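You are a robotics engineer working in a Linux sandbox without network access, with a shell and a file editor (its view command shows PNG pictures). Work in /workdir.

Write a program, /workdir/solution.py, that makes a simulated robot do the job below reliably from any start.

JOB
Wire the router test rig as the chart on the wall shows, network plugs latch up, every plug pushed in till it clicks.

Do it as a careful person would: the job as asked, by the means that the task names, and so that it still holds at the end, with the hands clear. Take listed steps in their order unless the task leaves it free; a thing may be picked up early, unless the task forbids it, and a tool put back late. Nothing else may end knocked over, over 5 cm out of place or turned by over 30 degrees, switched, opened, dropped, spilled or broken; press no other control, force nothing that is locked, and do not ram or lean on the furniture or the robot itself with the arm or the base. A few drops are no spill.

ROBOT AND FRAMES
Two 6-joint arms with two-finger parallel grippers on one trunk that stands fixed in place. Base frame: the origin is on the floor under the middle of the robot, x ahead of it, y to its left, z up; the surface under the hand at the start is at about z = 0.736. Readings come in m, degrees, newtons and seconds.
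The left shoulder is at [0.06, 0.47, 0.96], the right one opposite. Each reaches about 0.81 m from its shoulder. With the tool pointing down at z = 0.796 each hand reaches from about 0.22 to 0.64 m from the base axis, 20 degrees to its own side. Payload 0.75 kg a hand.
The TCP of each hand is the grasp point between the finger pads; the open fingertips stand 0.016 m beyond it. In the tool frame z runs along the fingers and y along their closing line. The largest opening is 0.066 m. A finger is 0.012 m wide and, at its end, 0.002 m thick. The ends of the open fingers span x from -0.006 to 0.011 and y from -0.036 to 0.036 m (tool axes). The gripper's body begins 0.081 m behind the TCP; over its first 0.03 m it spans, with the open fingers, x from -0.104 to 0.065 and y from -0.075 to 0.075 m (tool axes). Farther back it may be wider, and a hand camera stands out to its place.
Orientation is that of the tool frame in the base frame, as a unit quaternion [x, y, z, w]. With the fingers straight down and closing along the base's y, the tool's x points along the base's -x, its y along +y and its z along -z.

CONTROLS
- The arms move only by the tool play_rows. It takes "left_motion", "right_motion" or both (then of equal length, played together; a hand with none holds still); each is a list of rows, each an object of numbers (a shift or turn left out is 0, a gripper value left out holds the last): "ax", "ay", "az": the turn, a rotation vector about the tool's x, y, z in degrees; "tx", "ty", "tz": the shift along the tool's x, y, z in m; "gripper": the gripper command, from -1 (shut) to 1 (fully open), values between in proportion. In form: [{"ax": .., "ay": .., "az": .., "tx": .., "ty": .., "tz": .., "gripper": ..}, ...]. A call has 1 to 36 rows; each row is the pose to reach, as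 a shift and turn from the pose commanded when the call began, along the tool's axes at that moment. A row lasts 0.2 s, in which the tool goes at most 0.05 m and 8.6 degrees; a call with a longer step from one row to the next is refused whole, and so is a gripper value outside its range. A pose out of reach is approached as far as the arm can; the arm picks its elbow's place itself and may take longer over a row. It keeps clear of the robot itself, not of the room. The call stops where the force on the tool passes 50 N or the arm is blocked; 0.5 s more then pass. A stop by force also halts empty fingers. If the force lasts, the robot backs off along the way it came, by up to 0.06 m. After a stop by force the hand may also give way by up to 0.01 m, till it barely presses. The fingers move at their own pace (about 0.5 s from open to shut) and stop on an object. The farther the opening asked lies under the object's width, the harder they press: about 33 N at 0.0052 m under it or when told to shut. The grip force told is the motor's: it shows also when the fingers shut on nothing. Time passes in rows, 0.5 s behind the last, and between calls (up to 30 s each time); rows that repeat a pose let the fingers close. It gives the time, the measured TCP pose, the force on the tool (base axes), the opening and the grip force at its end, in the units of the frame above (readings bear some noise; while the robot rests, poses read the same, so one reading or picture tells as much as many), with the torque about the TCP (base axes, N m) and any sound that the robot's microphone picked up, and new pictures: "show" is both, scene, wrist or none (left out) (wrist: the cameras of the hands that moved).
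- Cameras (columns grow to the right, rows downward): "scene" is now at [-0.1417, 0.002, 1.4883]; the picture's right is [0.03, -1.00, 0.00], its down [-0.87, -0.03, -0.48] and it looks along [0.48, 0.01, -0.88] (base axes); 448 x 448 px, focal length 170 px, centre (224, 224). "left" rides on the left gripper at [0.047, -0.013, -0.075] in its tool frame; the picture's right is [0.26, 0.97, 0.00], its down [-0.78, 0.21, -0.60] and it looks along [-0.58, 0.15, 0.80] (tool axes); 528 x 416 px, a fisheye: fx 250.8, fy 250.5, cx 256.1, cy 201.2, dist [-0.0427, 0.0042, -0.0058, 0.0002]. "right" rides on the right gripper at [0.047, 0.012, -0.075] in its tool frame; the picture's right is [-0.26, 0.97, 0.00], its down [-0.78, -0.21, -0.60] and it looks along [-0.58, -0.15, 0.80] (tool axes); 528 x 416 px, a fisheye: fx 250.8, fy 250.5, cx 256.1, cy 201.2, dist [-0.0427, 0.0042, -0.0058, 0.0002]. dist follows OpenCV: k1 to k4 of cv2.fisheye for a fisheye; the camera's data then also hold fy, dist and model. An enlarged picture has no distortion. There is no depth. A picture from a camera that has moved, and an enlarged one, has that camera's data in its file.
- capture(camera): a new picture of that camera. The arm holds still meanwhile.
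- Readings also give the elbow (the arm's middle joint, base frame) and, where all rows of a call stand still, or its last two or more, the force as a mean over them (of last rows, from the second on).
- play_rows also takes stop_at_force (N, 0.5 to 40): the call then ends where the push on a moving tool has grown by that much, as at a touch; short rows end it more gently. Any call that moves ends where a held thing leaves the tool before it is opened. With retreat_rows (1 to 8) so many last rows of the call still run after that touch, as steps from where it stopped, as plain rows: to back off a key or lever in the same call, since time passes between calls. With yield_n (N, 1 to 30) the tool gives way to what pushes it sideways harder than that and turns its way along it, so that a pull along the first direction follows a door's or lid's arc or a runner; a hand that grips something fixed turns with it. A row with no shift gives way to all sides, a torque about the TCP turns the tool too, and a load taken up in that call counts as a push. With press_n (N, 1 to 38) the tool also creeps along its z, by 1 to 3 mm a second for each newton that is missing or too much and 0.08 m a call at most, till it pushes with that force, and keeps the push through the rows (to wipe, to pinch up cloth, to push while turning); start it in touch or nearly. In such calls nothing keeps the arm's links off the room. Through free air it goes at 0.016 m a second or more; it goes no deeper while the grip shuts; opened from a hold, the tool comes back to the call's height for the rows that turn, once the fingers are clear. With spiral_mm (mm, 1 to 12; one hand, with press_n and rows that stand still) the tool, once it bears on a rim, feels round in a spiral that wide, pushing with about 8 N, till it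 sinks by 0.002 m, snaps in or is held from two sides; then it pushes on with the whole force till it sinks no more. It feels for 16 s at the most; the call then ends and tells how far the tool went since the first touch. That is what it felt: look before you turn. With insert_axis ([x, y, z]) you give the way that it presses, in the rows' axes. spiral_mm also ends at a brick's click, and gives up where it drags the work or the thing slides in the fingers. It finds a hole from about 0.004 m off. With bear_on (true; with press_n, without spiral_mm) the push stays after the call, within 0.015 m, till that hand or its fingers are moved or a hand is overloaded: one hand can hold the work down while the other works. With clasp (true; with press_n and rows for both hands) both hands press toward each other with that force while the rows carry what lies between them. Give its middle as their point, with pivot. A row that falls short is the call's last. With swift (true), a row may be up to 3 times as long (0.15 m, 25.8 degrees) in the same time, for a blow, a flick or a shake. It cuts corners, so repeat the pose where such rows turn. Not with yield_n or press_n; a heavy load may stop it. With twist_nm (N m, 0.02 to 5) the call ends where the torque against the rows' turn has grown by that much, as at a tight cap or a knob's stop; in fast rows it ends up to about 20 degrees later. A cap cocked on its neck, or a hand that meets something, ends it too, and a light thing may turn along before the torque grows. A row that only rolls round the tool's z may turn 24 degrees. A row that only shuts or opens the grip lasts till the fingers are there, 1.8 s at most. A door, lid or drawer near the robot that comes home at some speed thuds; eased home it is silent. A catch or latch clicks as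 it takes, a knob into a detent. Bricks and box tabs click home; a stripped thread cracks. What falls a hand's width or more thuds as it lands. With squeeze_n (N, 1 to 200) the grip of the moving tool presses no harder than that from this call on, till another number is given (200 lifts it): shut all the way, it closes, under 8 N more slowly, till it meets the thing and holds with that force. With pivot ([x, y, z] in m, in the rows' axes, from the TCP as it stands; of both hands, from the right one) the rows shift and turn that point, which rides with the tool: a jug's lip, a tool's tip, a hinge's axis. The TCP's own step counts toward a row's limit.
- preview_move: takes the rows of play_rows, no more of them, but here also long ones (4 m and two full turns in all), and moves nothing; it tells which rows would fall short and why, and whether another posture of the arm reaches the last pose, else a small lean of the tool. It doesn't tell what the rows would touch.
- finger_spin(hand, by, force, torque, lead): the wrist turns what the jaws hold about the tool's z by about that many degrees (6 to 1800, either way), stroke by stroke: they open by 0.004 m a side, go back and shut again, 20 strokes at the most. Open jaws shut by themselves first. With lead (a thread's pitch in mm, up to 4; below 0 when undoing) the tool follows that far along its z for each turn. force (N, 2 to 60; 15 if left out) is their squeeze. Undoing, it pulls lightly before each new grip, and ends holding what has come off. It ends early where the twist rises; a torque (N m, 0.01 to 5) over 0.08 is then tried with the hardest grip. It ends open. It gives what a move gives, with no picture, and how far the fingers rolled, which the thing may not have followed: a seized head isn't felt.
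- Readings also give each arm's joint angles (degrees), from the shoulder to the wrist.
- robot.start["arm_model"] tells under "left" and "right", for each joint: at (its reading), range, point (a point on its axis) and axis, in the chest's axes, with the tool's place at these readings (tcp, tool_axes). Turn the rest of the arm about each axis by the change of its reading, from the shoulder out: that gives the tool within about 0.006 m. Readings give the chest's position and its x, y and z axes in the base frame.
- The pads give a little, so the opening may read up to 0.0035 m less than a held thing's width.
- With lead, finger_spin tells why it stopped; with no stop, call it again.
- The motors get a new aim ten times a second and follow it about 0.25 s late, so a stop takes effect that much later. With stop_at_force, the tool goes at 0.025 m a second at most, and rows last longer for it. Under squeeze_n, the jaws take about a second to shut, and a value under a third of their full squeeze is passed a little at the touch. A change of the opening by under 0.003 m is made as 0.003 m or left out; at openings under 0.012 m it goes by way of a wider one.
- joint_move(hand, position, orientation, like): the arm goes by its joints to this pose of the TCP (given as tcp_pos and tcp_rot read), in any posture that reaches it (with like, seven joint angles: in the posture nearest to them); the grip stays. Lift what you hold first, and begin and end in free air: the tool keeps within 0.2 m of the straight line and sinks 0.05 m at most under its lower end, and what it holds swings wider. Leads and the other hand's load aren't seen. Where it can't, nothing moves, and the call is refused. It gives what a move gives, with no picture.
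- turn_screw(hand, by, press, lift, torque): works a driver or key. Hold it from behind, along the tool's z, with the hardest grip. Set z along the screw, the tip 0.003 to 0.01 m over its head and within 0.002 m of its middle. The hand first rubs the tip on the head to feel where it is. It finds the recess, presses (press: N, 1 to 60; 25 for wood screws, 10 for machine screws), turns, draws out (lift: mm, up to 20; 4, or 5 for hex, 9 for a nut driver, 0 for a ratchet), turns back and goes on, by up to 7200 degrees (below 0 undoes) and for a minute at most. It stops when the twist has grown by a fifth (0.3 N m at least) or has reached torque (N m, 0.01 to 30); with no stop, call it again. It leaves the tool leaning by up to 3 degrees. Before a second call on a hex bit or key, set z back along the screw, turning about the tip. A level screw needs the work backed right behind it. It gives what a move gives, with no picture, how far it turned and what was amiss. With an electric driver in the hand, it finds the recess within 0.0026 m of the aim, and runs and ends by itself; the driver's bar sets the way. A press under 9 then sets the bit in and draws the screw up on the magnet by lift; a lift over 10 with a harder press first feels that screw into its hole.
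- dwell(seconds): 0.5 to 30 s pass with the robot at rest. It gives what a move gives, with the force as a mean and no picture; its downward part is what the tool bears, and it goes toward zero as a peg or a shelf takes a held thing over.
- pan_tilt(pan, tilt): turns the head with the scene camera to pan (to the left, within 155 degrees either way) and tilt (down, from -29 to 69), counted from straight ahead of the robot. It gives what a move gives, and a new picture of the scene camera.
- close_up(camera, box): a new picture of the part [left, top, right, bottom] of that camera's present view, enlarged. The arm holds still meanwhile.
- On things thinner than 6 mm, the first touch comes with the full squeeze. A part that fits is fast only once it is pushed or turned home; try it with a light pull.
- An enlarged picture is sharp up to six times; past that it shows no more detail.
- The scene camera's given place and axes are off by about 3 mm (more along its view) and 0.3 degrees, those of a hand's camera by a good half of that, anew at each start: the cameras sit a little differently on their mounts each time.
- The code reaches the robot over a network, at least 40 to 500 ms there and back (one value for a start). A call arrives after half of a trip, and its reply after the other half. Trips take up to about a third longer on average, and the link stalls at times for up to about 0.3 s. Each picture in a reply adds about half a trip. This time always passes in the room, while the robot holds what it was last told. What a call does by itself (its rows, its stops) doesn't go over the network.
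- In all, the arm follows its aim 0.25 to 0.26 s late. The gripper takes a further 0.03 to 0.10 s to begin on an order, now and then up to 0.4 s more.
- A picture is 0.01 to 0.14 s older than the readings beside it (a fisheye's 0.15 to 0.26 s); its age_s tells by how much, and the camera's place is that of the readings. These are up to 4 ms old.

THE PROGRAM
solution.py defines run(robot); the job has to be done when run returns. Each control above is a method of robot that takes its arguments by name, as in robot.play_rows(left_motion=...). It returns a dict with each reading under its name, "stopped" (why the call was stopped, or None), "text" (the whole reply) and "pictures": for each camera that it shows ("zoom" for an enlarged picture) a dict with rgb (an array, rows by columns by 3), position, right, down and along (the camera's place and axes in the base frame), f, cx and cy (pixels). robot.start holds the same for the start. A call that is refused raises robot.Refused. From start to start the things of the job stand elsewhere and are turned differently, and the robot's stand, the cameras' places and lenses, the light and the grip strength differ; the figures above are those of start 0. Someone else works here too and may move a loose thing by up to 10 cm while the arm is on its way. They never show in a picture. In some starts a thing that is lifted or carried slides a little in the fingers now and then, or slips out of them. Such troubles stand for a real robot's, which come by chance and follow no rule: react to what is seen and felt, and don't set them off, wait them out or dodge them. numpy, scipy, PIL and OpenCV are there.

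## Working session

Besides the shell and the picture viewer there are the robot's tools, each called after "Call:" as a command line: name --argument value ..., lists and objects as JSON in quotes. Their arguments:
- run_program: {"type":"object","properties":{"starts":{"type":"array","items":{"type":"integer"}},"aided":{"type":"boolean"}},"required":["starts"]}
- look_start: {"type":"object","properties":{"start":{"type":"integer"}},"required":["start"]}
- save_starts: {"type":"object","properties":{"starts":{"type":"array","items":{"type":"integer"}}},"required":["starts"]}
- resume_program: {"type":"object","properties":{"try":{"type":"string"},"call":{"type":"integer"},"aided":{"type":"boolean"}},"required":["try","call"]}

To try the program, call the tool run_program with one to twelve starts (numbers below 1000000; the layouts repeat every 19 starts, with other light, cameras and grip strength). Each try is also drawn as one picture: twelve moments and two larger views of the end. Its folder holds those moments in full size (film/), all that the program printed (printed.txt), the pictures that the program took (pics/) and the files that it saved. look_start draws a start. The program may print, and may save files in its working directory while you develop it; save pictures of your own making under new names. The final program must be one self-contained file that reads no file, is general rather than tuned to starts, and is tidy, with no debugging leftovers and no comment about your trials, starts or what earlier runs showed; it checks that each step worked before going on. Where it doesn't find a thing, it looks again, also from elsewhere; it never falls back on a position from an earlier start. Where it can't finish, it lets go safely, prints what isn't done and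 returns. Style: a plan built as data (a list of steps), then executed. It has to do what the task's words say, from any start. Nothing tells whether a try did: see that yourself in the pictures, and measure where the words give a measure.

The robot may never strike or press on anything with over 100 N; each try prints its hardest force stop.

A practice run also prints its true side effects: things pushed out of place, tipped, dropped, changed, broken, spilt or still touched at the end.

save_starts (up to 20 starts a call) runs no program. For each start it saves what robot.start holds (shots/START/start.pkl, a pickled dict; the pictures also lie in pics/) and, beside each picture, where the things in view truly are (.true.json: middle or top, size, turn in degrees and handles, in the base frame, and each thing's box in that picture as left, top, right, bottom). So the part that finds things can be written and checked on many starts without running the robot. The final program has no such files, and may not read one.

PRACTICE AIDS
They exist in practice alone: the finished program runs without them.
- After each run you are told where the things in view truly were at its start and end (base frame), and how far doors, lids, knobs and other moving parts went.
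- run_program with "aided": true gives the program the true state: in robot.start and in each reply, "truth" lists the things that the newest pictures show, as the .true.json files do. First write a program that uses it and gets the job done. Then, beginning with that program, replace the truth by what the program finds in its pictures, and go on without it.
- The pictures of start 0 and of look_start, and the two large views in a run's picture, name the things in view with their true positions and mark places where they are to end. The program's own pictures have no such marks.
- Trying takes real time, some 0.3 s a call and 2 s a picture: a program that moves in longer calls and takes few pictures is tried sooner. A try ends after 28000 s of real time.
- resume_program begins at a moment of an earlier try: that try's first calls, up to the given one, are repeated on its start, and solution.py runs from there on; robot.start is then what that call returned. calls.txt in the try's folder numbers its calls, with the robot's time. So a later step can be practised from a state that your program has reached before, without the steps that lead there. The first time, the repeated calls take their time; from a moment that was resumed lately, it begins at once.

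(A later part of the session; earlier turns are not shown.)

```bash
cd /workdir && cat src/i_plan.py src/j_work.py
```

```text
# ---------------------------------------------------------------- planning

TILTS = np.radians([12, 18, 25, 32, 40])
EASY_TILT = np.radians(23)
TRAVEL_HEIGHT = 85 * MM
CABLE_OPENING = 15 * MM


def gripper_points(opening):
    """Points on the edges of the fingers and of the gripper's body, in the tool's frame."""
    fingers = [[across * (6 + 0.315 * up), side * (opening / 2 / MM + min(2 + 0.42 * up, 28)), 16 - up]
               for up in range(0, 75, 6) for across in (-1, 0, 1) for side in (-1, 1)]
    rail = itertools.product((-22, 22), range(-75, 76, 15), (-81,))
    camera = itertools.product((40, 67), (-25, 0, 25), (-72, -100))
    bracket = itertools.product((-104, -70), (-22, 0, 22), (-98, -140))
    return MM * np.array([*fingers, *rail, *camera, *bracket])


def clearance(points, filled=()):
    """The least distance from these points to the devices and to the plugs in the filled sockets."""
    boxes = [([0, device.right - 2 * MM, -1], [0.2, device.left + 2 * MM, device.height]) for device in DEVICES]
    boxes += [(socket.centre - [45 * MM, 7 * MM, 8 * MM], socket.centre + [0, 7 * MM, 7 * MM]) for socket in filled]
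    low, high = np.moveaxis(np.array(boxes), 1, 0)
    out = np.maximum(low - points[:, None], points[:, None] - high)
    return (np.linalg.norm(np.maximum(out, 0), axis=-1) + np.minimum(out.max(-1), 0)).min()


def seated_pose(socket):
    return IDENTITY.shifted(socket.centre + SHAPES[socket.kind].head * X)


def above(tool):
    """The pose, clear of the devices, from which the tool comes down to this one."""
    return Pose(tool.R, np.array([min(tool.p[0], -65 * MM), tool.p[1], TRAVEL_HEIGHT]))


def fingertip_depth(tilt):
    """How far the fingertips reach below the TCP."""
    return 16 * MM * np.cos(tilt) + 6.2 * MM * np.sin(tilt)


def crowding(clutter, tool, opening):
    """How much clutter the fingers would come down on, or close on."""
    points, weights = clutter
    tips = Pose(turn(np.arctan2(-tool.R[0, 1], tool.R[1, 1]) * Z), tool(16 * MM * Z))
    ahead, aside, up = tips.local(points).T
    inside = (ramp(ahead, 11 * MM, 8 * MM) * ramp(ahead + 0.35 * up, -13 * MM, -9 * MM)
              * ramp(np.abs(aside), opening / 2 + 6 * MM, opening / 2 + 3 * MM))
    return float(weights @ inside)


def lying_over(clutter, plug):
    """How much clutter lies on or hangs over the front of a plug."""
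    points, weights = clutter
    ahead, aside, _ = plug.pose.local(points).T
    return float(weights @ ((ahead > -18 * MM) & (ahead < 2 * MM) & (np.abs(aside) < plug.shape.width / 2 + 3 * MM)))


@dataclass(frozen=True)
class Hold:
    """A way to take a plug: grip is how far behind its tip the TCP lies."""
    hand: Hand
    tilt: float
    grip: float
    opening: float = 24 * MM
    back_out: bool = False

    def tool(self, pose):
        """The tool's pose for taking a plug that lies on the bench at this pose."""
        place = pose(-self.grip * X) * [1, 1, 0] + (fingertip_depth(self.tilt) + 0.9 * MM) * Z
        return Pose(tool_axes(yaw_of(pose), self.tilt), place)

    def tool_at(self, socket):
        return self.tool(seated_pose(socket)).shifted((SOCKET_HEIGHT - SHAPES[socket.kind].height / 2) * Z)


@dataclass
class Lead:
    """Two plugs that belong together (None for one that isn't seen), and how sure that is."""
    plugs: tuple
    margin: float = np.inf


@dataclass
class Step:
    """One move of a plug on its way to a socket.

    "plug in" takes it there. "hand over" lays it down at `place` for another hold. "tug" takes its
    cable at `place` and draws the plug into the open by `pull`.
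    """
    action: str
    plug: Plug
    socket: Socket
    hold: Hold
    cost: float
    place: Pose = None
    pull: np.ndarray = None


class Planner:
    """Decides which plug goes where, by which hand and in which order."""

    def __init__(self, hands, connections):
        self.hands, self.connections = hands, connections
        self.strains, self.bench, self.clutter, self.filled = {}, None, None, []

    def socket_strain(self, hold, socket):
        key = hold.hand, hold.tilt, hold.grip, socket
        if key not in self.strains:
            tool = hold.tool_at(socket)
            room = clearance(tool(gripper_points(24 * MM))) > 2.4 * MM
            self.strains[key] = hold.hand.strain([above(tool), tool.shifted(6 * MM * X)]) if room else np.inf
        return self.strains[key]

    def has_room(self, tool, opening):
        points = tool(gripper_points(opening))
        return clearance(np.vstack([points, points + 14 * MM * Z, points + 28 * MM * Z]), self.filled) > 2 * MM

    def holds(self, plug):
        """The ways to take a plug, each with its cost."""
        shape, clutter, found = plug.shape, self.clutter.around(plug), {}
        covered = lying_over(clutter, plug) > 0.3
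        for tilt in TILTS:
            strains = {}
            for grip in shape.grip + np.array([0, 3]) * MM:
                tool = Hold(None, tilt, grip).tool(plug.pose)
                costs = {opening: 6 * crowding(clutter, tool, opening) + 40 * (shape.width + 14 * MM - opening)
                         for opening in shape.width + np.array([14, 10, 7]) * MM if self.has_room(tool, opening)}
                for hand in self.hands if costs else ():
                    opening = min(costs, key=costs.get)
                    if hand not in strains:
                        strains[hand] = hand.strain([above(tool), tool])
                    if strains[hand] < 1:
                        found[Hold(hand, tilt, grip, opening, covered)] = (
                            costs[opening] + covered + strains[hand] ** 2 + 2 * abs(tilt - EASY_TILT) + 100 * (grip - shape.grip))
        return found

    def tug(self, plug):
        """The cheapest way to draw a plug into the open by its cable: a step without a socket, or None."""
        cable = cable_from(self.bench, self.clutter.costs[plug.colour], plug, 100)
        clutter, points = self.clutter.around(plug, cable), self.bench.places(cable, 2.5 * MM)
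        easy, options = Hold(None, EASY_TILT, plug.shape.grip), []
        for index in range(2, len(points) - 2, 2):
            ahead = points[index - 2] - points[index + 2]
            place, behind = Pose(turn(np.arctan2(ahead[1], ahead[0]) * Z), points[index]), (index + 1) * CABLE_STEP * MM
            tool = Hold(None, TILTS[0], 3 * MM).tool(place)
            cost = 6 * crowding(clutter, tool, CABLE_OPENING) + 15 * behind
            if cost > 5 or self.bench.at(self.bench.hidden, [place.p])[0]:
                continue
            for swerve, length in itertools.product(np.radians([0, -30, 30, -60, 60, -90, 90]), (0.03, 0.05, 0.07, 0.1)):
                pull = -length * heading(yaw_of(place) + swerve)
                way = unit((plug.middle - place.p - 0.5 * pull) * [1, 1, 0])
                end = Pose(turn(np.arctan2(way[1], way[0]) * Z), place.p + pull + (behind + plug.shape.length) * way)
                if self.in_the_open(end, plug.shape) and self.bench.at(self.bench.hidden, [place.p + pull])[0] == 0:
                    raised = self.clutter.hanging[self.clutter.hanging[:, 2] > 12 * MM]
                    passing = sum((np.linalg.norm((raised - place.p - share * pull)[:, :2], axis=1) < 16 * MM).any()
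                                  for share in (0.25, 0.5, 0.75, 1))
                    options.append((cost + 6 * crowding(clutter, easy.tool(end), 28 * MM) + 2 * passing + 8 * length
                                    + 0.6 * abs(swerve) + 0.4 * abs(yaw_of(end)), place, pull))
        for cost, place, pull in sorted(options, key=lambda option: option[0])[:40]:
            for tilt, hand in itertools.product(TILTS[:3], self.hands):
                hold = Hold(hand, tilt, 16 * MM * np.sin(tilt), CABLE_OPENING)
                tools = [hold.tool(place), hold.tool(place).shifted(pull)]
                if all(self.has_room(tool, CABLE_OPENING) for tool in tools) and hand.strain([above(tools[0]), *tools]) < 1:
                    return Step("tug", plug, None, hold, cost + 3, place, pull)
        return None

    def in_the_open(self, pose, shape):
        """Whether a plug at this pose lies well on the part of the bench that is seen and reached."""
        ends = pose([[0, 0, 0], [-shape.length, 0, 0]])
        return bool((ends[:, 0] < -25 * MM).all() and (np.abs(ends[:, 1] - 0.03) < 0.33).all()
                    and not self.bench.at(self.bench.hidden, ends - 10 * MM * X).any())

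    def step(self, plug, holds, socket):
        """The cheapest step that takes a plug in the fingers toward a socket."""
        steps = [Step("plug in", plug, socket, None, 50.0)]
        for hold, cost in holds.items():
            strain = self.socket_strain(hold, socket)
            steps.append(Step("plug in", plug, socket, hold, cost + strain ** 2) if strain < 1
                         else Step("hand over", plug, socket, hold, cost + 3))
        return min(steps, key=lambda step: step.cost)

    def assign(self, colour, leads, holds):
        """Shares out the sockets among the loose plugs of a colour: rows of step, lead and connection."""
        own = [lead for lead in leads if lead.plugs[0].colour == colour]
        wanted = [connection for connection in self.connections if connection.colour == colour]
        options = []
        for chosen in itertools.permutations(wanted, len(own)):
            for ways in itertools.product((1, -1), repeat=len(own)):
                ends = [(plug, socket, lead, connection) for lead, connection, way in zip(own, chosen, ways)
                        for plug, socket in zip(lead.plugs, connection.sockets[::way]) if plug]
                if all(plug.socket == (socket if socket in self.filled else None) for plug, socket, _, _ in ends):
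                    options.append([(self.step(plug, holds[plug], socket), lead, connection)
                                    for plug, socket, lead, connection in ends if not plug.socket])

        def effort(option):
            return sum(step.cost + 60 * np.sum((step.plug.pose.p - step.socket.centre) ** 2) for step, _, _ in option)

        return min(options, key=effort, default=[])

    def plan(self, bench, leads):
        """The steps that can be taken now, the most pressing first."""
        plugs = [plug for lead in leads for plug in lead.plugs if plug]
        self.bench, self.clutter = bench, Clutter(bench, plugs)
        self.filled = [plug.socket for plug in plugs if plug.socket]
        holds = {plug: self.holds(plug) for plug in plugs if not plug.socket}
        steps = []
        for colour in COLOURS:
            for step, lead, connection in self.assign(colour, leads, holds):
                step.cost += 2.5 * step.plug.failures
                tug = self.tug(step.plug) if step.cost > 4.5 and step.plug.score > 0.6 else None
                if tug and tug.cost + step.plug.failures < step.cost:
                    step = replace(tug, socket=step.socket, cost=tug.cost + step.plug.failures)
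                step.cost += self.delay(step, lead, connection, list(holds))
                steps.append(step)
        return sorted((step for step in steps if step.hold), key=lambda step: step.cost)

    @staticmethod
    def delay(step, lead, connection, loose):
        """Reasons to do a step later: its lead is long or in doubt, or would come to hang over other plugs."""
        left, right = (socket.y for socket in connection.sockets)
        stiff = connection.colour != "black"
        lane = (right, left) if stiff and left - right < 0.12 else (step.socket.y, step.socket.y)
        covered = [plug for plug in loose if plug not in lead.plugs and plug.middle[0] > -0.13
                   and lane[0] - 24 * MM < plug.middle[1] < lane[1] + 24 * MM]
        begun = any(plug and plug.socket for plug in lead.plugs)
        return (6 * (left - right) + sum(4 if stiff or plug.middle[0] > -0.07 else 1.5 for plug in covered)
                + begun * (max(0.0, 8 - lead.margin) - 1.5) + 10 * max(0.0, 0.8 - step.plug.score))

    def halfway(self, step):
        """A free place to lay the plug down, from where a hand can plug it in."""
        shape, clutter, options = step.plug.shape, self.clutter.around(step.plug), []
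        onward = [hold for hold in (Hold(hand, tilt, shape.grip + 3 * MM) for hand in self.hands for tilt in TILTS)
                  if self.socket_strain(hold, step.socket) < 1]
        near = KDTree(clutter[0][:, :2])
        for x, y, yaw in itertools.product(np.arange(-0.15, -0.04, 0.01), np.arange(-0.28, 0.3, 0.01), (-0.6, -0.3, 0, 0.3, 0.6)):
            pose = Pose(turn(yaw * Z), np.array([x, y, shape.height / 2]))
            room = near.query(pose(-np.linspace(5 * MM, 38 * MM, 6)[:, None] * X)[:, :2])[0].min()
            way = np.linalg.norm(pose.p - step.plug.pose.p) + np.linalg.norm(pose.p - step.socket.centre)
            options.append((250 * max(0, 19 * MM - room) + 6 * way + 0.5 * abs(yaw), pose))
        for _, pose in sorted(options, key=lambda option: option[0])[:500]:
            tool = step.hold.tool(pose)
            if (self.in_the_open(pose, shape) and self.has_room(tool, 28 * MM) and step.hold.hand.strain([tool]) < 0.95
                    and any(hold.hand.strain([above(hold.tool(pose)), hold.tool(pose)]) < 0.8 for hold in onward)):
                return pose
        raise Trouble("there is no free place to hand the plug over")


# ---------------------------------------------------------------- handling one plug

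PUSHES = (34, 32, 38)
SIGHTING_GAP = 18 * MM


def behind_near_finger(hand):
    """Tells which points the finger on the camera's side hides."""
    tool, gap = hand.pose, hand.gap

    def hidden(points):
        local = tool.local(points)
        return (-hand.side * local[:, 1] > gap / 2 - 2 * MM) & (local[:, 0] < 12 * MM)

    return hidden


def sight_socket(view, socket, side):
    """Where the socket's mouth shows in a hand's view, judged by the part that no finger hides."""
    step, reach = 0.15 * MM, 4 * MM
    size, centre = np.array([10, 10]) * MM, socket.centre
    if socket.kind == "network":
        size, centre = np.array([10, 13]) * MM, centre + side * 3.8 * MM * Y
    template = blur(drawn_front(grid(centre, -Y, -Z, size, step), step), 1.2)
    score, place = match(log_grey(view.sample(grid(centre, -Y, -Z, size + 2 * reach, step))[0]), template)
    print(f"      socket {score:.2f} {-step * place * 1000}")  # DEV
    return socket.centre - step * np.array([0, *place]) * (score > 0.7)


class Handling:
    """One hand at work on one plug. `held` is the plug's pose in the tool's frame."""

    def __init__(self, step, filled):
        self.hold, self.hand, self.shape = step.hold, step.hold.hand, step.plug.shape
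        self.filled, self.held = filled, None

    @property
    def pose(self):
        return self.hand.pose @ self.held

    def tool_for(self, pose):
        return pose @ self.held.inverse()

    def check_grip(self):
        if not -3.2 * MM < self.hand.gap - self.shape.width < 0.3 * MM:
            raise Trouble(f"the fingers stand {self.hand.gap / MM:.1f} mm apart, so they don't hold the plug")

    def spot(self, pose, reach):
        """Finds the plug on the bench from close above."""
        view = self.hand.look_closely(pose(-0.02 * X), 0.04)
        pose, share = find_plug(view, self.shape, pose, [reach, reach, 0, 0, 0, 0.14],
                                np.array([10 * MM, 10 * MM, 1.2 * MM, 0.03, 0.04, 0.2]))
        dev("spot", self.hand, view, pose, share)  # DEV
        if share < 0.4:
            raise Trouble("the plug isn't where it was seen")
        return pose

    def gauge(self):
        """Measures how the plug sits in the fingers; gives the view."""
        self.check_grip()
        view = self.hand.look_closely(self.pose(-0.012 * X), 0.03)
        for spans in ([2.4 * MM, 0, 1.2 * MM, 0, 0.07, 0], [10 * MM, 0, 6 * MM, 0, 0.42, 0]):
            pose, share = find_plug(view, self.shape, self.pose, spans,
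                                    np.array([2 * MM, MM, MM, 0.03, 0.05, 0.03]) + spans, behind_near_finger(self.hand))
            dev("gauge", self.hand, view, pose, share)  # DEV
            if share > 0.5:
                self.held = self.hand.pose.inverse() @ pose
                return view
        raise Trouble("the plug can't be made out in the fingers")

    def hover(self, tool, opening):
        self.hand.go(above(tool), tool.shifted(28 * MM * Z), opening=opening)
        self.hand.settle(tool.shifted(28 * MM * Z), 4 * MM)

    def come_down(self, tool):
        """Lowers the open fingers to this pose and shuts them."""
        hand, ready = self.hand, tool.shifted(14 * MM * Z)
        hand.go(ready, opening=self.hold.opening)
        hand.settle(ready, 1.6 * MM)
        hand.go(tool, step=4 * MM, free=False)
        print(f"      low {(hand.pose.p - tool.p) * 1000}")  # DEV
        if hand.pose.p[2] > tool.p[2] + 3.5 * MM:
            raise Trouble("the fingers came down on something")
        hand.grip(0)

    def take(self, pose):
        hand, hold = self.hand, self.hold
        self.hover(hold.tool(pose), min(32 * MM, hold.opening + 8 * MM))
        pose = self.spot(pose, 7 * MM)
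        self.come_down(hold.tool(pose))
        seat = hand.pose.local(pose.p)
        self.held = Pose(tool_axes(0, hold.tilt).T, seat * [1, 0, 1])
        self.check_grip()
        if hold.back_out:
            hand.go(hand.pose.shifted(3 * MM * Z - 25 * MM * heading(yaw_of(pose))), step=8 * MM)
        hand.go(hand.pose.shifted(25 * MM * Z), step=8 * MM)
        self.gauge()

    def tug(self, place, pull):
        hand, tool = self.hand, self.hold.tool(place).shifted(-1.5 * MM * Z)
        self.hover(tool, self.hold.opening)
        self.come_down(tool)
        print(f"      cable gap {hand.gap * 1000:.1f}")  # DEV
        if not 0.5 * MM < hand.gap < 6.5 * MM:
            raise Trouble("the fingers don't hold the cable")
        hand.go(tool.shifted(9 * MM * Z), tool.shifted(pull + 9 * MM * Z), tool.shifted(pull + 3 * MM * Z), step=8 * MM)
        hand.grip(self.hold.opening)

    def carry(self, pose):
        tool = self.tool_for(pose)
        self.hand.go(above(self.hand.pose), above(tool), tool, step=18 * MM)
        self.check_grip()

    def put_down(self, pose):
        self.carry(pose.shifted(20 * MM * Z))
        tool = self.tool_for(pose)
        lowest = tool(gripper_points(self.shape.width))[:, 2].min()
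        self.hand.go(tool.shifted(max(MM, MM - lowest) * Z), step=5 * MM)
        self.let_go()

    def let_go(self):
        self.hand.grip(self.shape.width + 10 * MM)
        self.held = None

    def plug_in(self, socket):
        hand = self.hand
        self.carry(IDENTITY.shifted(socket.centre - (SIGHTING_GAP + 2 * MM) * X))
        for _ in range(3):
            hand.go(self.tool_for(IDENTITY.shifted(socket.centre - SIGHTING_GAP * X)), step=5 * MM)
            mouth = sight_socket(self.gauge(), socket, hand.side)
            home = self.tool_for(seated_pose(socket))
            print(f"      held {self.held.p * 1000} room {clearance(home(gripper_points(self.shape.width))) * 1000:.1f}")  # DEV
            if clearance(home(gripper_points(self.shape.width))) < 0.8 * MM or hand.strain([home]) > 1.25:
                raise Trouble("the plug sits badly in the fingers")
            for depth in (-12, -8, -5, -2, 1, 3):
                hand.go(self.tool_for(IDENTITY.shifted(mouth + depth * MM * X)), free=depth < 0)
            if self.press(mouth):
                self.let_go()
                return
        raise Trouble("the plug doesn't click home")

    def press(self, mouth):
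        """Pushes the plug in, feeling for the mouth; tells whether it clicked."""
        for push in PUSHES:
            before = self.pose.p - mouth  # DEV
            reply = self.hand.play([self.hand.aim] * 5, press_n=push, spiral_mm=3, insert_axis=(X @ self.hand.pose.R).tolist())
            depth = (self.pose.p - mouth)[0]
            print(f"      press {before * 1000} -> {(self.pose.p - mouth) * 1000} {reply.get('heard')} {str(reply['stopped'])[28:70]}")  # DEV
            if reply.get("heard") and depth > self.shape.head - 4 * MM:
                return True
            if depth < 4 * MM:
                break
        return False
```

```bash
cd /workdir && cat src/k_job.py src/f_bench.py src/z_dev.py
```

```text
# ---------------------------------------------------------------- the job

HEAD_POSES = ((5, 52), (-8, 56), (18, 48))
CALIBRATION_POSES = (  # place in mm, y toward the hand's own side; heading and tilt in degrees
    (-130, 200, 120, -10, 25), (-120, 70, 110, -25, 20), (-130, 80, 90, 25, 35), (-110, 250, 80, -35, 15),
    (-80, 200, 55, 0, 22), (-70, 120, 55, 0, 25), (-70, 60, 55, 0, 28), (-130, 150, 60, 10, 10))
MOST_MOVES = 24


class Job:
    """What is known of the bench, and the steps of the work."""

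    def __init__(self, robot):
        self.link = Link(robot)
        chest = np.array(robot.start["chest position"])
        self.calibration = Calibration({name: Chain(robot.start["arm_model"][name], chest) for name in HANDS}, IDENTITY)
        self.hands = [Hand(self.link, name, self.calibration) for name in HANDS]
        self.scene = self.rig = self.marks = self.bench = self.planner = None
        self.connections, self.plugs, self.leads, self.bonds = [], [], [], {}

    @property
    def filled(self):
        return [plug.socket for plug in self.plugs if plug.socket]

    def turn_head(self, pan, tilt):
        self.scene = View(self.link.call("pan_tilt", pan=pan, tilt=tilt)["pictures"]["scene"])

    def zoom(self, point, half):
        """An enlarged picture of the head camera round a point of the base frame."""
        middle = np.clip(self.scene.project(point), half, len(self.scene.rgb) - half).astype(int)
        box = [*(middle - half).tolist(), *(middle + half).tolist()]
        return View(self.link.call("close_up", camera="scene", box=box)["pictures"]["zoom"])

    def rig_views(self, points, half):
        views = [self.zoom(self.rig(point), half) for point in points]
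        return [view.seen_from(self.rig.inverse() @ view.pose) for view in views]

    def clear_view(self):
        for hand in self.hands:
            hand.swing_to_rest()

    def locate_rig(self):
        for pan, tilt in HEAD_POSES:
            self.turn_head(pan, tilt)
            views = [self.zoom(np.array([0.42, y, 0.75]), 38) for y in (0.33, 0.05, -0.23)]
            self.rig = find_rig(views)
            if self.rig:
                self.calibration.first_rig = self.rig
                self.marks = rig_marks([view.seen_from(self.rig.inverse() @ view.pose) for view in views])
                return
        raise Trouble("the rig can't be found")

    def read_chart(self):
        for half in (50, 42, 60):
            self.connections = read_chart(self.rig_views([CHART_MIDDLE + y * Y for y in (0.15, -0.15)], half)) or []
            if self.connections:
                self.planner = Planner(self.hands, self.connections)
                return
        raise Trouble("the chart can't be read")

    def calibrate_hands(self):
        for hand in self.hands:
            miss = np.inf
            for x, y, z, yaw, tilt in CALIBRATION_POSES:
                pose = Pose(tool_axes(np.radians(yaw * hand.side), np.radians(tilt)), np.array([x, y * hand.side, z]) * MM)
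                if hand.strain([pose]) > 1.1 or (z < 85 and miss > 0.004):
                    continue
                hand.go(pose)
                view = hand.look()
                rough, _ = fit_view(view, agreeing_sightings(view, self.marks))
                _, sightings = fit_view(view, sight_marks(rough, self.marks, 5 * MM))
                if len(sightings) >= 4:
                    self.calibration.add(hand.name, hand.q, view.picture, sightings)
                    miss = self.calibration.refit()
            print(f"   {hand.name} {len(self.calibration.shots[hand.name])} shots, miss {miss * 250:.2f}")  # DEV
            self.withdraw(hand)
            if miss > 0.004 or len(self.calibration.shots[hand.name]) < 4:
                raise Trouble(f"the {hand.name} camera doesn't make out the rig")

    def withdraw(self, hand):
        """Takes a hand straight up from its work and on to its place of rest."""
        tool, rest = hand.pose, self.calibration.rig.inverse() @ hand.rest
        if np.linalg.norm(tool.p - rest.p) > 0.05:
            lifted = tool.shifted(max(0.0, 70 * MM - tool.p[2]) * Z - 6 * MM * X * (tool.p[2] > 30 * MM))
            hand.go(lifted, step=10 * MM)
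            hand.go(above(lifted).shifted(40 * MM * Z), rest.shifted(-30 * MM * Z), step=40 * MM)
        hand.swing_to_rest()

    def survey(self):
        """Looks over the bench with the head camera and sorts the plugs into leads."""
        self.bench = Bench(self.rig_views([[-0.11, y, 0] for y in (0.31, 0.0, -0.31)], 38))
        before, self.plugs, self.leads = self.plugs, [], []
        for colour in COLOURS:
            count = sum(connection.colour == colour for connection in self.connections)
            seated = [plug for plug in before if plug.colour == colour and plug.socket]
            loose = self.bench.loose_plugs(colour, 2 * count - len(seated) + 2 * (count > 1), seated) if len(seated) < 2 * count else []
            plugs = seated + [self.recognise(plug, before) for plug in loose]
            if count == 1 and plugs:
                self.leads.append(Lead((*plugs, None)[:2]))
            elif plugs:
                margins = pair_up(self.bench, plugs, count, self.bonds)
                self.bonds = {frozenset(pair): max(min(margin / 2, 14.0), self.bonds.get(frozenset(pair), 0.0))
                              for pair, margin in margins.items() if None not in pair}
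                self.leads += [Lead(pair, margin) for pair, margin in margins.items()]
        self.plugs = [plug for lead in self.leads for plug in lead.plugs if plug]
        dev_survey(self)  # DEV

    @staticmethod
    def recognise(plug, before):
        """The plug of the last look that this one is, brought up to date; else this one."""
        for known in before:
            if (known.colour == plug.colour and not known.socket and np.linalg.norm(known.middle - plug.middle) < 5 * MM
                    and known.pose.R[:, 0] @ plug.pose.R[:, 0] > 0.9):
                known.pose, known.score = plug.pose, plug.score
                return known
        return plug

    def execute(self, step):
        plug, work = step.plug, Handling(step, self.filled)
        try:
            if step.action == "tug":
                work.tug(step.place, step.pull)
            elif step.action == "hand over":
                place = self.planner.halfway(step)
                print(f"      to {fmt(place)}")  # DEV
                work.take(plug.pose)
                work.put_down(place)
                plug.pose = place
            else:
                work.take(plug.pose)
                work.plug_in(step.socket)
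                plug.pose, plug.socket = seated_pose(step.socket), step.socket
                dev_seated(work, step)  # DEV
        except Trouble as trouble:
            print(f"   {trouble}")
            plug.failures += 1
            self.recover(work, plug)
        self.withdraw(work.hand)

    def recover(self, work, plug):
        """Lays down whatever the hand still holds."""
        if work.held is not None and work.hand.gap > 2 * MM and work.hand.pose.p[2] > 25 * MM:
            work.hand.go(work.hand.pose.shifted(-15 * MM * X), step=5 * MM)
            work.hand.go(above(work.hand.pose), above(work.hold.tool(plug.pose)), work.hold.tool(plug.pose).shifted(3 * MM * Z), step=15 * MM)
        work.let_go()

    def wire(self):
        for _ in range(MOST_MOVES):
            self.survey()
            if len(self.filled) == 2 * len(self.connections):
                return
            plan = self.planner.plan(self.bench, self.leads)
            if not plan:
                raise Trouble("no loose plug can be taken")
            step = plan[0]
            print(f"{step.action}: {step.plug.colour} plug, {step.socket.name}, {step.hold.hand.name} hand")
            dev_plan(plan)  # DEV
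            self.execute(step)
        raise Trouble("too many moves have failed")

    def report(self):
        for connection in self.connections:
            if not set(connection.sockets) <= set(self.filled):
                print(f"Not done: {connection}")


def run(robot):
    job = Job(robot)
    plan = [job.clear_view, job.locate_rig, job.read_chart, job.calibrate_hands, job.wire]
    try:
        for stage in plan:
            stage()
    except Trouble as trouble:
        print(f"Stopped: {trouble}")
    job.report()


# ---------------------------------------------------------------- the leads on the bench

COLOURS = ("blue", "green", "yellow", "black")


def kind_of(colour):
    return "power" if colour == "black" else "network"


def yaw_of(pose):
    return np.arctan2(pose.R[1, 0], pose.R[0, 0])


def ramp(values, low, high):
    return np.clip((values - low) / (high - low), 0, 1).astype(np.float32)


def disc(diameter):
    return cv2.getStructuringElement(cv2.MORPH_ELLIPSE, (diameter, diameter))


def within_devices(points, margin=0.0):
    return ((points[..., 0] > -margin) & (points[..., 1] < DEVICES[0].left + margin)
            & (points[..., 1] > DEVICES[-1].right - margin))


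@dataclass(eq=False)
class Plug:
    colour: str
    pose: Pose
    score: float = 1.0
    socket: Socket = None
    failures: int = 0

    @property
    def shape(self):
        return SHAPES[kind_of(self.colour)]

    @property
    def middle(self):
        return self.pose(-self.shape.length / 2 * X)

    @property
    def collar(self):
        return self.pose(-self.shape.length * X)


class Bench:
    """Maps of what lies on the bench, from the head camera's views, in cells of a millimetre."""
    LEVEL = 4 * MM

    def __init__(self, views):
        self.views = views
        self.points = grid([-0.14, 0.03, self.LEVEL], -Y, -X, (0.96, 0.42), MM)
        self.rgb, seen = mosaic(views, self.points)
        logs = np.log(blur(self.rgb, 0.6) + 8)
        red, green, blue = np.moveaxis(logs, -1, 0)
        middle = seen & (np.abs(self.points[..., :2] - [-0.09, 0.0]) < [0.07, 0.3]).all(-1)
        off = logs - np.median(logs[middle], 0)
        hue = np.linalg.norm(off - off.mean(-1, keepdims=True), axis=-1)
        wood = seen & (hue < 0.17) & (np.abs(off.mean(-1)) < 0.55) & ~within_devices(self.points)
        weight = cv2.erode(wood.astype(np.float32), disc(5))
        ground = (blur(logs * weight[..., None], 10) + 1e-3 * np.median(logs[middle], 0)) / (blur(weight, 10) + 1e-3)[..., None]
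        over = logs - ground
        self.working_area = (self.points[..., 1] > -0.33) & (self.points[..., 1] < 0.41)
        self.hidden = cv2.morphologyEx((~wood).astype(np.uint8), cv2.MORPH_OPEN, disc(31)) > 0
        self.maps = {"blue": ramp(blue - np.maximum(red, green), 0.1, 0.35),
                     "green": ramp(green - np.maximum(red, blue), 0.1, 0.35),
                     "yellow": ramp(over[..., :2].min(-1) - 0.6 * over[..., 2], 0.07, 0.25) * (over[..., 0] > -0.15)}
        coloured = np.maximum(self.maps["blue"], self.maps["green"])
        warmth, wood_warmth = (np.exp(image[..., 0]) - 1.15 * np.exp(image[..., 2]) for image in (logs, ground))
        dull = ramp(1 - warmth / np.maximum(wood_warmth, 10), 0.65, 0.9) * (1 - cv2.dilate(coloured, disc(5)))
        self.maps["grey"] = ramp(over[..., 2] - over[..., 0], 0.15, 0.4) * ramp(over[..., 2], 0.0, 0.25) * (1 - coloured)
        dark = ramp(ground.max(-1) - logs.max(-1), 0.45, 0.95) * (1 - coloured)
        self.maps["black"] = np.maximum(dark, dull * ramp(over[..., 1], 0.1, -0.15)) * ~self.hidden

    def cells(self, points):
        """Where points at any height show in the maps: column and row."""
        eye = self.views[0].pose.p
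        flat = eye + (points - eye) * ((self.LEVEL - eye[2]) / (points[..., 2:] - eye[2]))
        return ((self.points[0, 0] - flat)[..., 1::-1] / MM).astype(np.float32)

    def at(self, image, points):
        cells = self.cells(np.asarray(points))
        return ndimage.map_coordinates(image, [cells[..., 1], cells[..., 0]], order=1, mode="nearest")

    def places(self, cells, heights):
        """The points at these heights that show in these cells."""
        eye, flat = self.views[0].pose.p, self.points[0, 0] - MM * np.c_[cells[:, ::-1], np.zeros(len(cells))]
        return eye + (flat - eye) * (np.reshape(heights, (-1, 1)) - eye[2]) / (self.LEVEL - eye[2])

    def silhouette(self, plug):
        mask = np.zeros(self.hidden.shape, np.uint8)
        for _, vertices in plug.shape.parts:
            cv2.fillConvexPoly(mask, cv2.convexHull(np.rint(self.cells(plug.pose(vertices))).astype(np.int32)), 1)
        return cv2.dilate(mask, disc(5))

    def likeness(self, colour, pose):
        """How much the maps show a plug of this colour at this pose, up to 1."""
        shape = SHAPES[kind_of(colour)]

        def mean(name, backs, sides, up=0.0):
            return self.at(self.maps[name], pose([[-b * MM, s * MM, up] for b in backs for s in sides])).mean()

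        top = shape.height / 3
        if colour == "black":
            body = mean(colour, range(11, 32, 2), (-3.5, 0, 3.5))
            ends = mean(colour, range(34, 46, 3), (0,)) - 0.5 * mean(colour, (-7, -5, -3), (0,))
            ends -= 0.7 * mean(colour, (1, 4), (-5.5, 5.5)) + 0.4 * mean(colour, (38, 42), (-7, 7))
        else:
            body = mean(colour, range(23, 36, 3), (-4, 0, 4), top)
            ends = mean("grey", (2, 5, 8), (-3, 0, 3), top) - mean(colour, (2, 5, 8), (-3, 0, 3), top)
        beside = min(mean(colour, range(14, 32, 4), (side * (shape.width / 2 / MM + 5),)) for side in (-1, 1))
        return 0.55 * body + 0.45 * ends - 0.4 * beside

    def candidates(self, colour, count):
        """Rough poses of plug-sized patches of a colour."""
        shape, small = SHAPES[kind_of(colour)], cv2.resize(self.maps[colour], None, fx=0.5, fy=0.5, interpolation=cv2.INTER_AREA)
        kernel_points = grid(np.zeros(3), -Y, -X, (0.048, 0.048), 2 * MM)
        yaws, responses = np.arange(0, np.pi, np.pi / 18), []
        for yaw in yaws:
            along, across = np.abs(kernel_points @ heading(yaw)), np.abs(kernel_points @ heading(yaw + np.pi / 2))
            body = ramp(along, 13 * MM, 11 * MM) * ramp(across, shape.width / 2 + MM, shape.width / 2 - MM)
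            beside = (along < 12 * MM) * (np.abs(across - shape.width / 2 - 4 * MM) < 2 * MM)
            responses.append(cv2.filter2D(small, -1, body / body.sum() - 0.35 * beside / beside.sum()))
        best, places = np.max(responses, 0), self.points[1::2, 1::2] + [0.5 * MM, 0.5 * MM, 0]
        best = best[:places.shape[0], :places.shape[1]] * ~within_devices(places, -8 * MM)
        for _ in range(count):
            row, column = np.unravel_index(np.argmax(best), best.shape)
            if best[row, column] < 0.35:
                return
            yaw = yaws[np.argmax([response[row, column] for response in responses])]
            yield places[row, column] * [1, 1, 0] + shape.height / 2 * Z, yaw
            off = places - places[row, column]
            best[(np.abs(off @ heading(yaw)) < 16 * MM) & (np.abs(off @ heading(yaw + np.pi / 2)) < 6 * MM)] = 0

    def overlap(self, plug, other):
        """Whether two sightings are of one plug."""
        axes = [self.cells(p.pose(-np.linspace(10, 30, 11)[:, None] * MM * X)) for p in (plug, other)]
        return (KDTree(axes[1]).query(axes[0])[0] < 4.5).sum() >= 3

    def loose_plugs(self, colour, count, seated):
        """The likeliest plugs of a colour, besides those that sit in sockets."""
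        shape, found = SHAPES[kind_of(colour)], []
        for place, yaw in self.candidates(colour, count + len(seated) + 4):
            view = min(self.views, key=lambda v: np.abs(v.project(place) - np.array(v.rgb.shape[1::-1]) / 2).max())
            fits = []
            for way in (yaw, yaw + np.pi):
                rough = Pose(turn(way * Z), place + (shape.head + 13 * MM) * heading(way))
                pose, share = find_plug(view, shape, rough, [5 * MM, 2.4 * MM, 0, 0, 0, 0.14],
                                        np.array([8 * MM, 5 * MM, 0.5 * MM, 0.01, 0.02, 0.2]))
                fits.append(Plug(colour, pose, 0.65 * self.likeness(colour, pose) + 0.35 * share))
            found.append(max(fits, key=lambda plug: plug.score))
        plugs = []
        for plug in sorted(found, key=lambda plug: -plug.score):
            if plug.score > 0.45 and not any(self.overlap(plug, other) for other in plugs + seated):
                plugs.append(plug)
        return plugs[:count]

import pickle, sys, time, traceback
from PIL import Image
np.set_printoptions(precision=1, suppress=True, linewidth=200)
def fmt(T): return f'{(T.p*1000).round(1)} {Rotation.from_matrix(T.R).as_euler("ZYX",degrees=True).round(1)}'
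LOG = open('log.txt', 'w'); _print = print; DEV = {'n': 0, 'pics': [], 'surveys': [], 'notes': []}
def print(*a):
    s = ' '.join(map(str, a)); _print(f"[{DEV['n']}] {s}", file=LOG, flush=True)
    if s.startswith(('Stopped', 'Not done')) or (s.startswith('   the') or s.startswith('   !')): _print(f"[{DEV['n']}] {s.strip()[:110]}")
_call = Link.call
def _logged(self, control, **k):
    r = _call(self, control, **k); DEV['n'] += 1
    if r.get('heard') and 'press_n' not in k: print('      heard', r['heard'])
    if r.get('stopped') and 'press_n' not in k: print('      stop', r['stopped'])
    return r
Link.call = _logged
def slim(p): return {k: v for k, v in p.items() if k != 'truth'}
def dev(tag, h, v, pose, share):
    print(f'      {tag} {fmt(pose)} share {share:.2f} gap {h.gap*1000:.1f}')
    DEV['pics'].append((f"{DEV['n']} {tag} {share:.2f}", h.name, slim(v.picture), (v.pose.R, v.pose.p), (h.pose.R, h.pose.p), h.gap, (pose.R, pose.p)))
def dev_survey(job):
    C = job.calibration; pickle.dump((job.link.robot.start['arm_model'], C.values, C.first_rig.R, C.first_rig.p), open('cal.pkl', 'wb'))
    B = job.bench; im = np.ascontiguousarray(np.clip(B.rgb * 1.2, 0, 255).astype(np.uint8))
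    for k, lead in enumerate(job.leads):
        for p in lead.plugs:
            if p:
                a, b = B.cells(p.pose.p), B.cells(p.collar); cv2.arrowedLine(im, tuple(map(int, b)), tuple(map(int, a)), (255, 0, 255), 1, cv2.LINE_AA, tipLength=0.2)
                cv2.putText(im, (f'{"abcdef"[k]}' if p.colour == 'black' else '') + ('' if p.socket else f'{p.score:.2f}'[1:]), (int(a[0]) - 10, int(a[1]) - 4), 0, 0.4, (255, 0, 0), 1)
    cv2.putText(im, f"{DEV['n']} " + ' '.join(f'{l.margin:.0f}' for l in job.leads if l.margin < 1e9), (130, 400), 0, 0.7, (0, 255, 255), 2)
    Image.fromarray(im).save(f"survey_{len(DEV['surveys']):02d}.jpg", quality=88)
    DEV['surveys'].append((DEV['n'], [(slim(v.picture), v.pose.R, v.pose.p) for v in B.views], [(p.colour, p.pose.R, p.pose.p, p.score, p.socket and SOCKETS.index(p.socket)) for p in job.plugs], [([p and job.plugs.index(p) for p in l.plugs], l.margin) for l in job.leads]))
    print('   survey', [round(l.margin) for l in job.leads if l.margin < 1e9], sum(p is None for l in job.leads for p in l.plugs), 'unseen')
def dev_plan(plan):
    s = plan[0]; print(f'      at {fmt(s.plug.pose)} tilt {np.degrees(s.hold.tilt):.0f} grip {s.hold.grip*1000:.0f} open {s.hold.opening*1000:.0f}', [(SOCKETS.index(t.socket), t.action[0], round(float(t.cost), 1)) for t in plan], *([fmt(s.place), s.pull * 1000] if s.action == 'tug' else []), 'back out' * s.hold.back_out)
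def dev_seated(work, step):
    h = work.hand; T = seated_pose(step.socket); v = h.look_closely(T(-0.02 * X), 0.03)
    pose, share = find_plug(v, work.shape, T, [3 * MM, 0, 0, 0, 0, 0], np.array([4 * MM, MM, 0.3 * MM, .02, .02, .02]), lambda p: p[:, 0] > -0.5 * MM)
    dev('seated', h, v, Pose(pose.R, pose.p - T.p), share); DEV['pics'][-1] = DEV['pics'][-1][:-1] + ((pose.R, pose.p),)
def dev_follow(h, start, path, ways):
    DEV['notes'].append((DEV['n'], h.name, start, path[-1], h.q, h.aim, h.bias.copy(), ways[-1], len(path)))
_run = run
def run(robot):
    t0 = time.time()
    try: _run(robot)
    except Exception: print('   !', traceback.format_exc()[-100:]); print(traceback.format_exc()); raise
    finally:
        pickle.dump(DEV['notes'], open('notes.pkl', 'wb')); pickle.dump(DEV['pics'], open('pics.pkl', 'wb')); pickle.dump(DEV['surveys'], open('surveys.pkl', 'wb')); _print(f"{len(DEV['surveys']) - 1} moves, {time.time() - t0:.0f} s")
```

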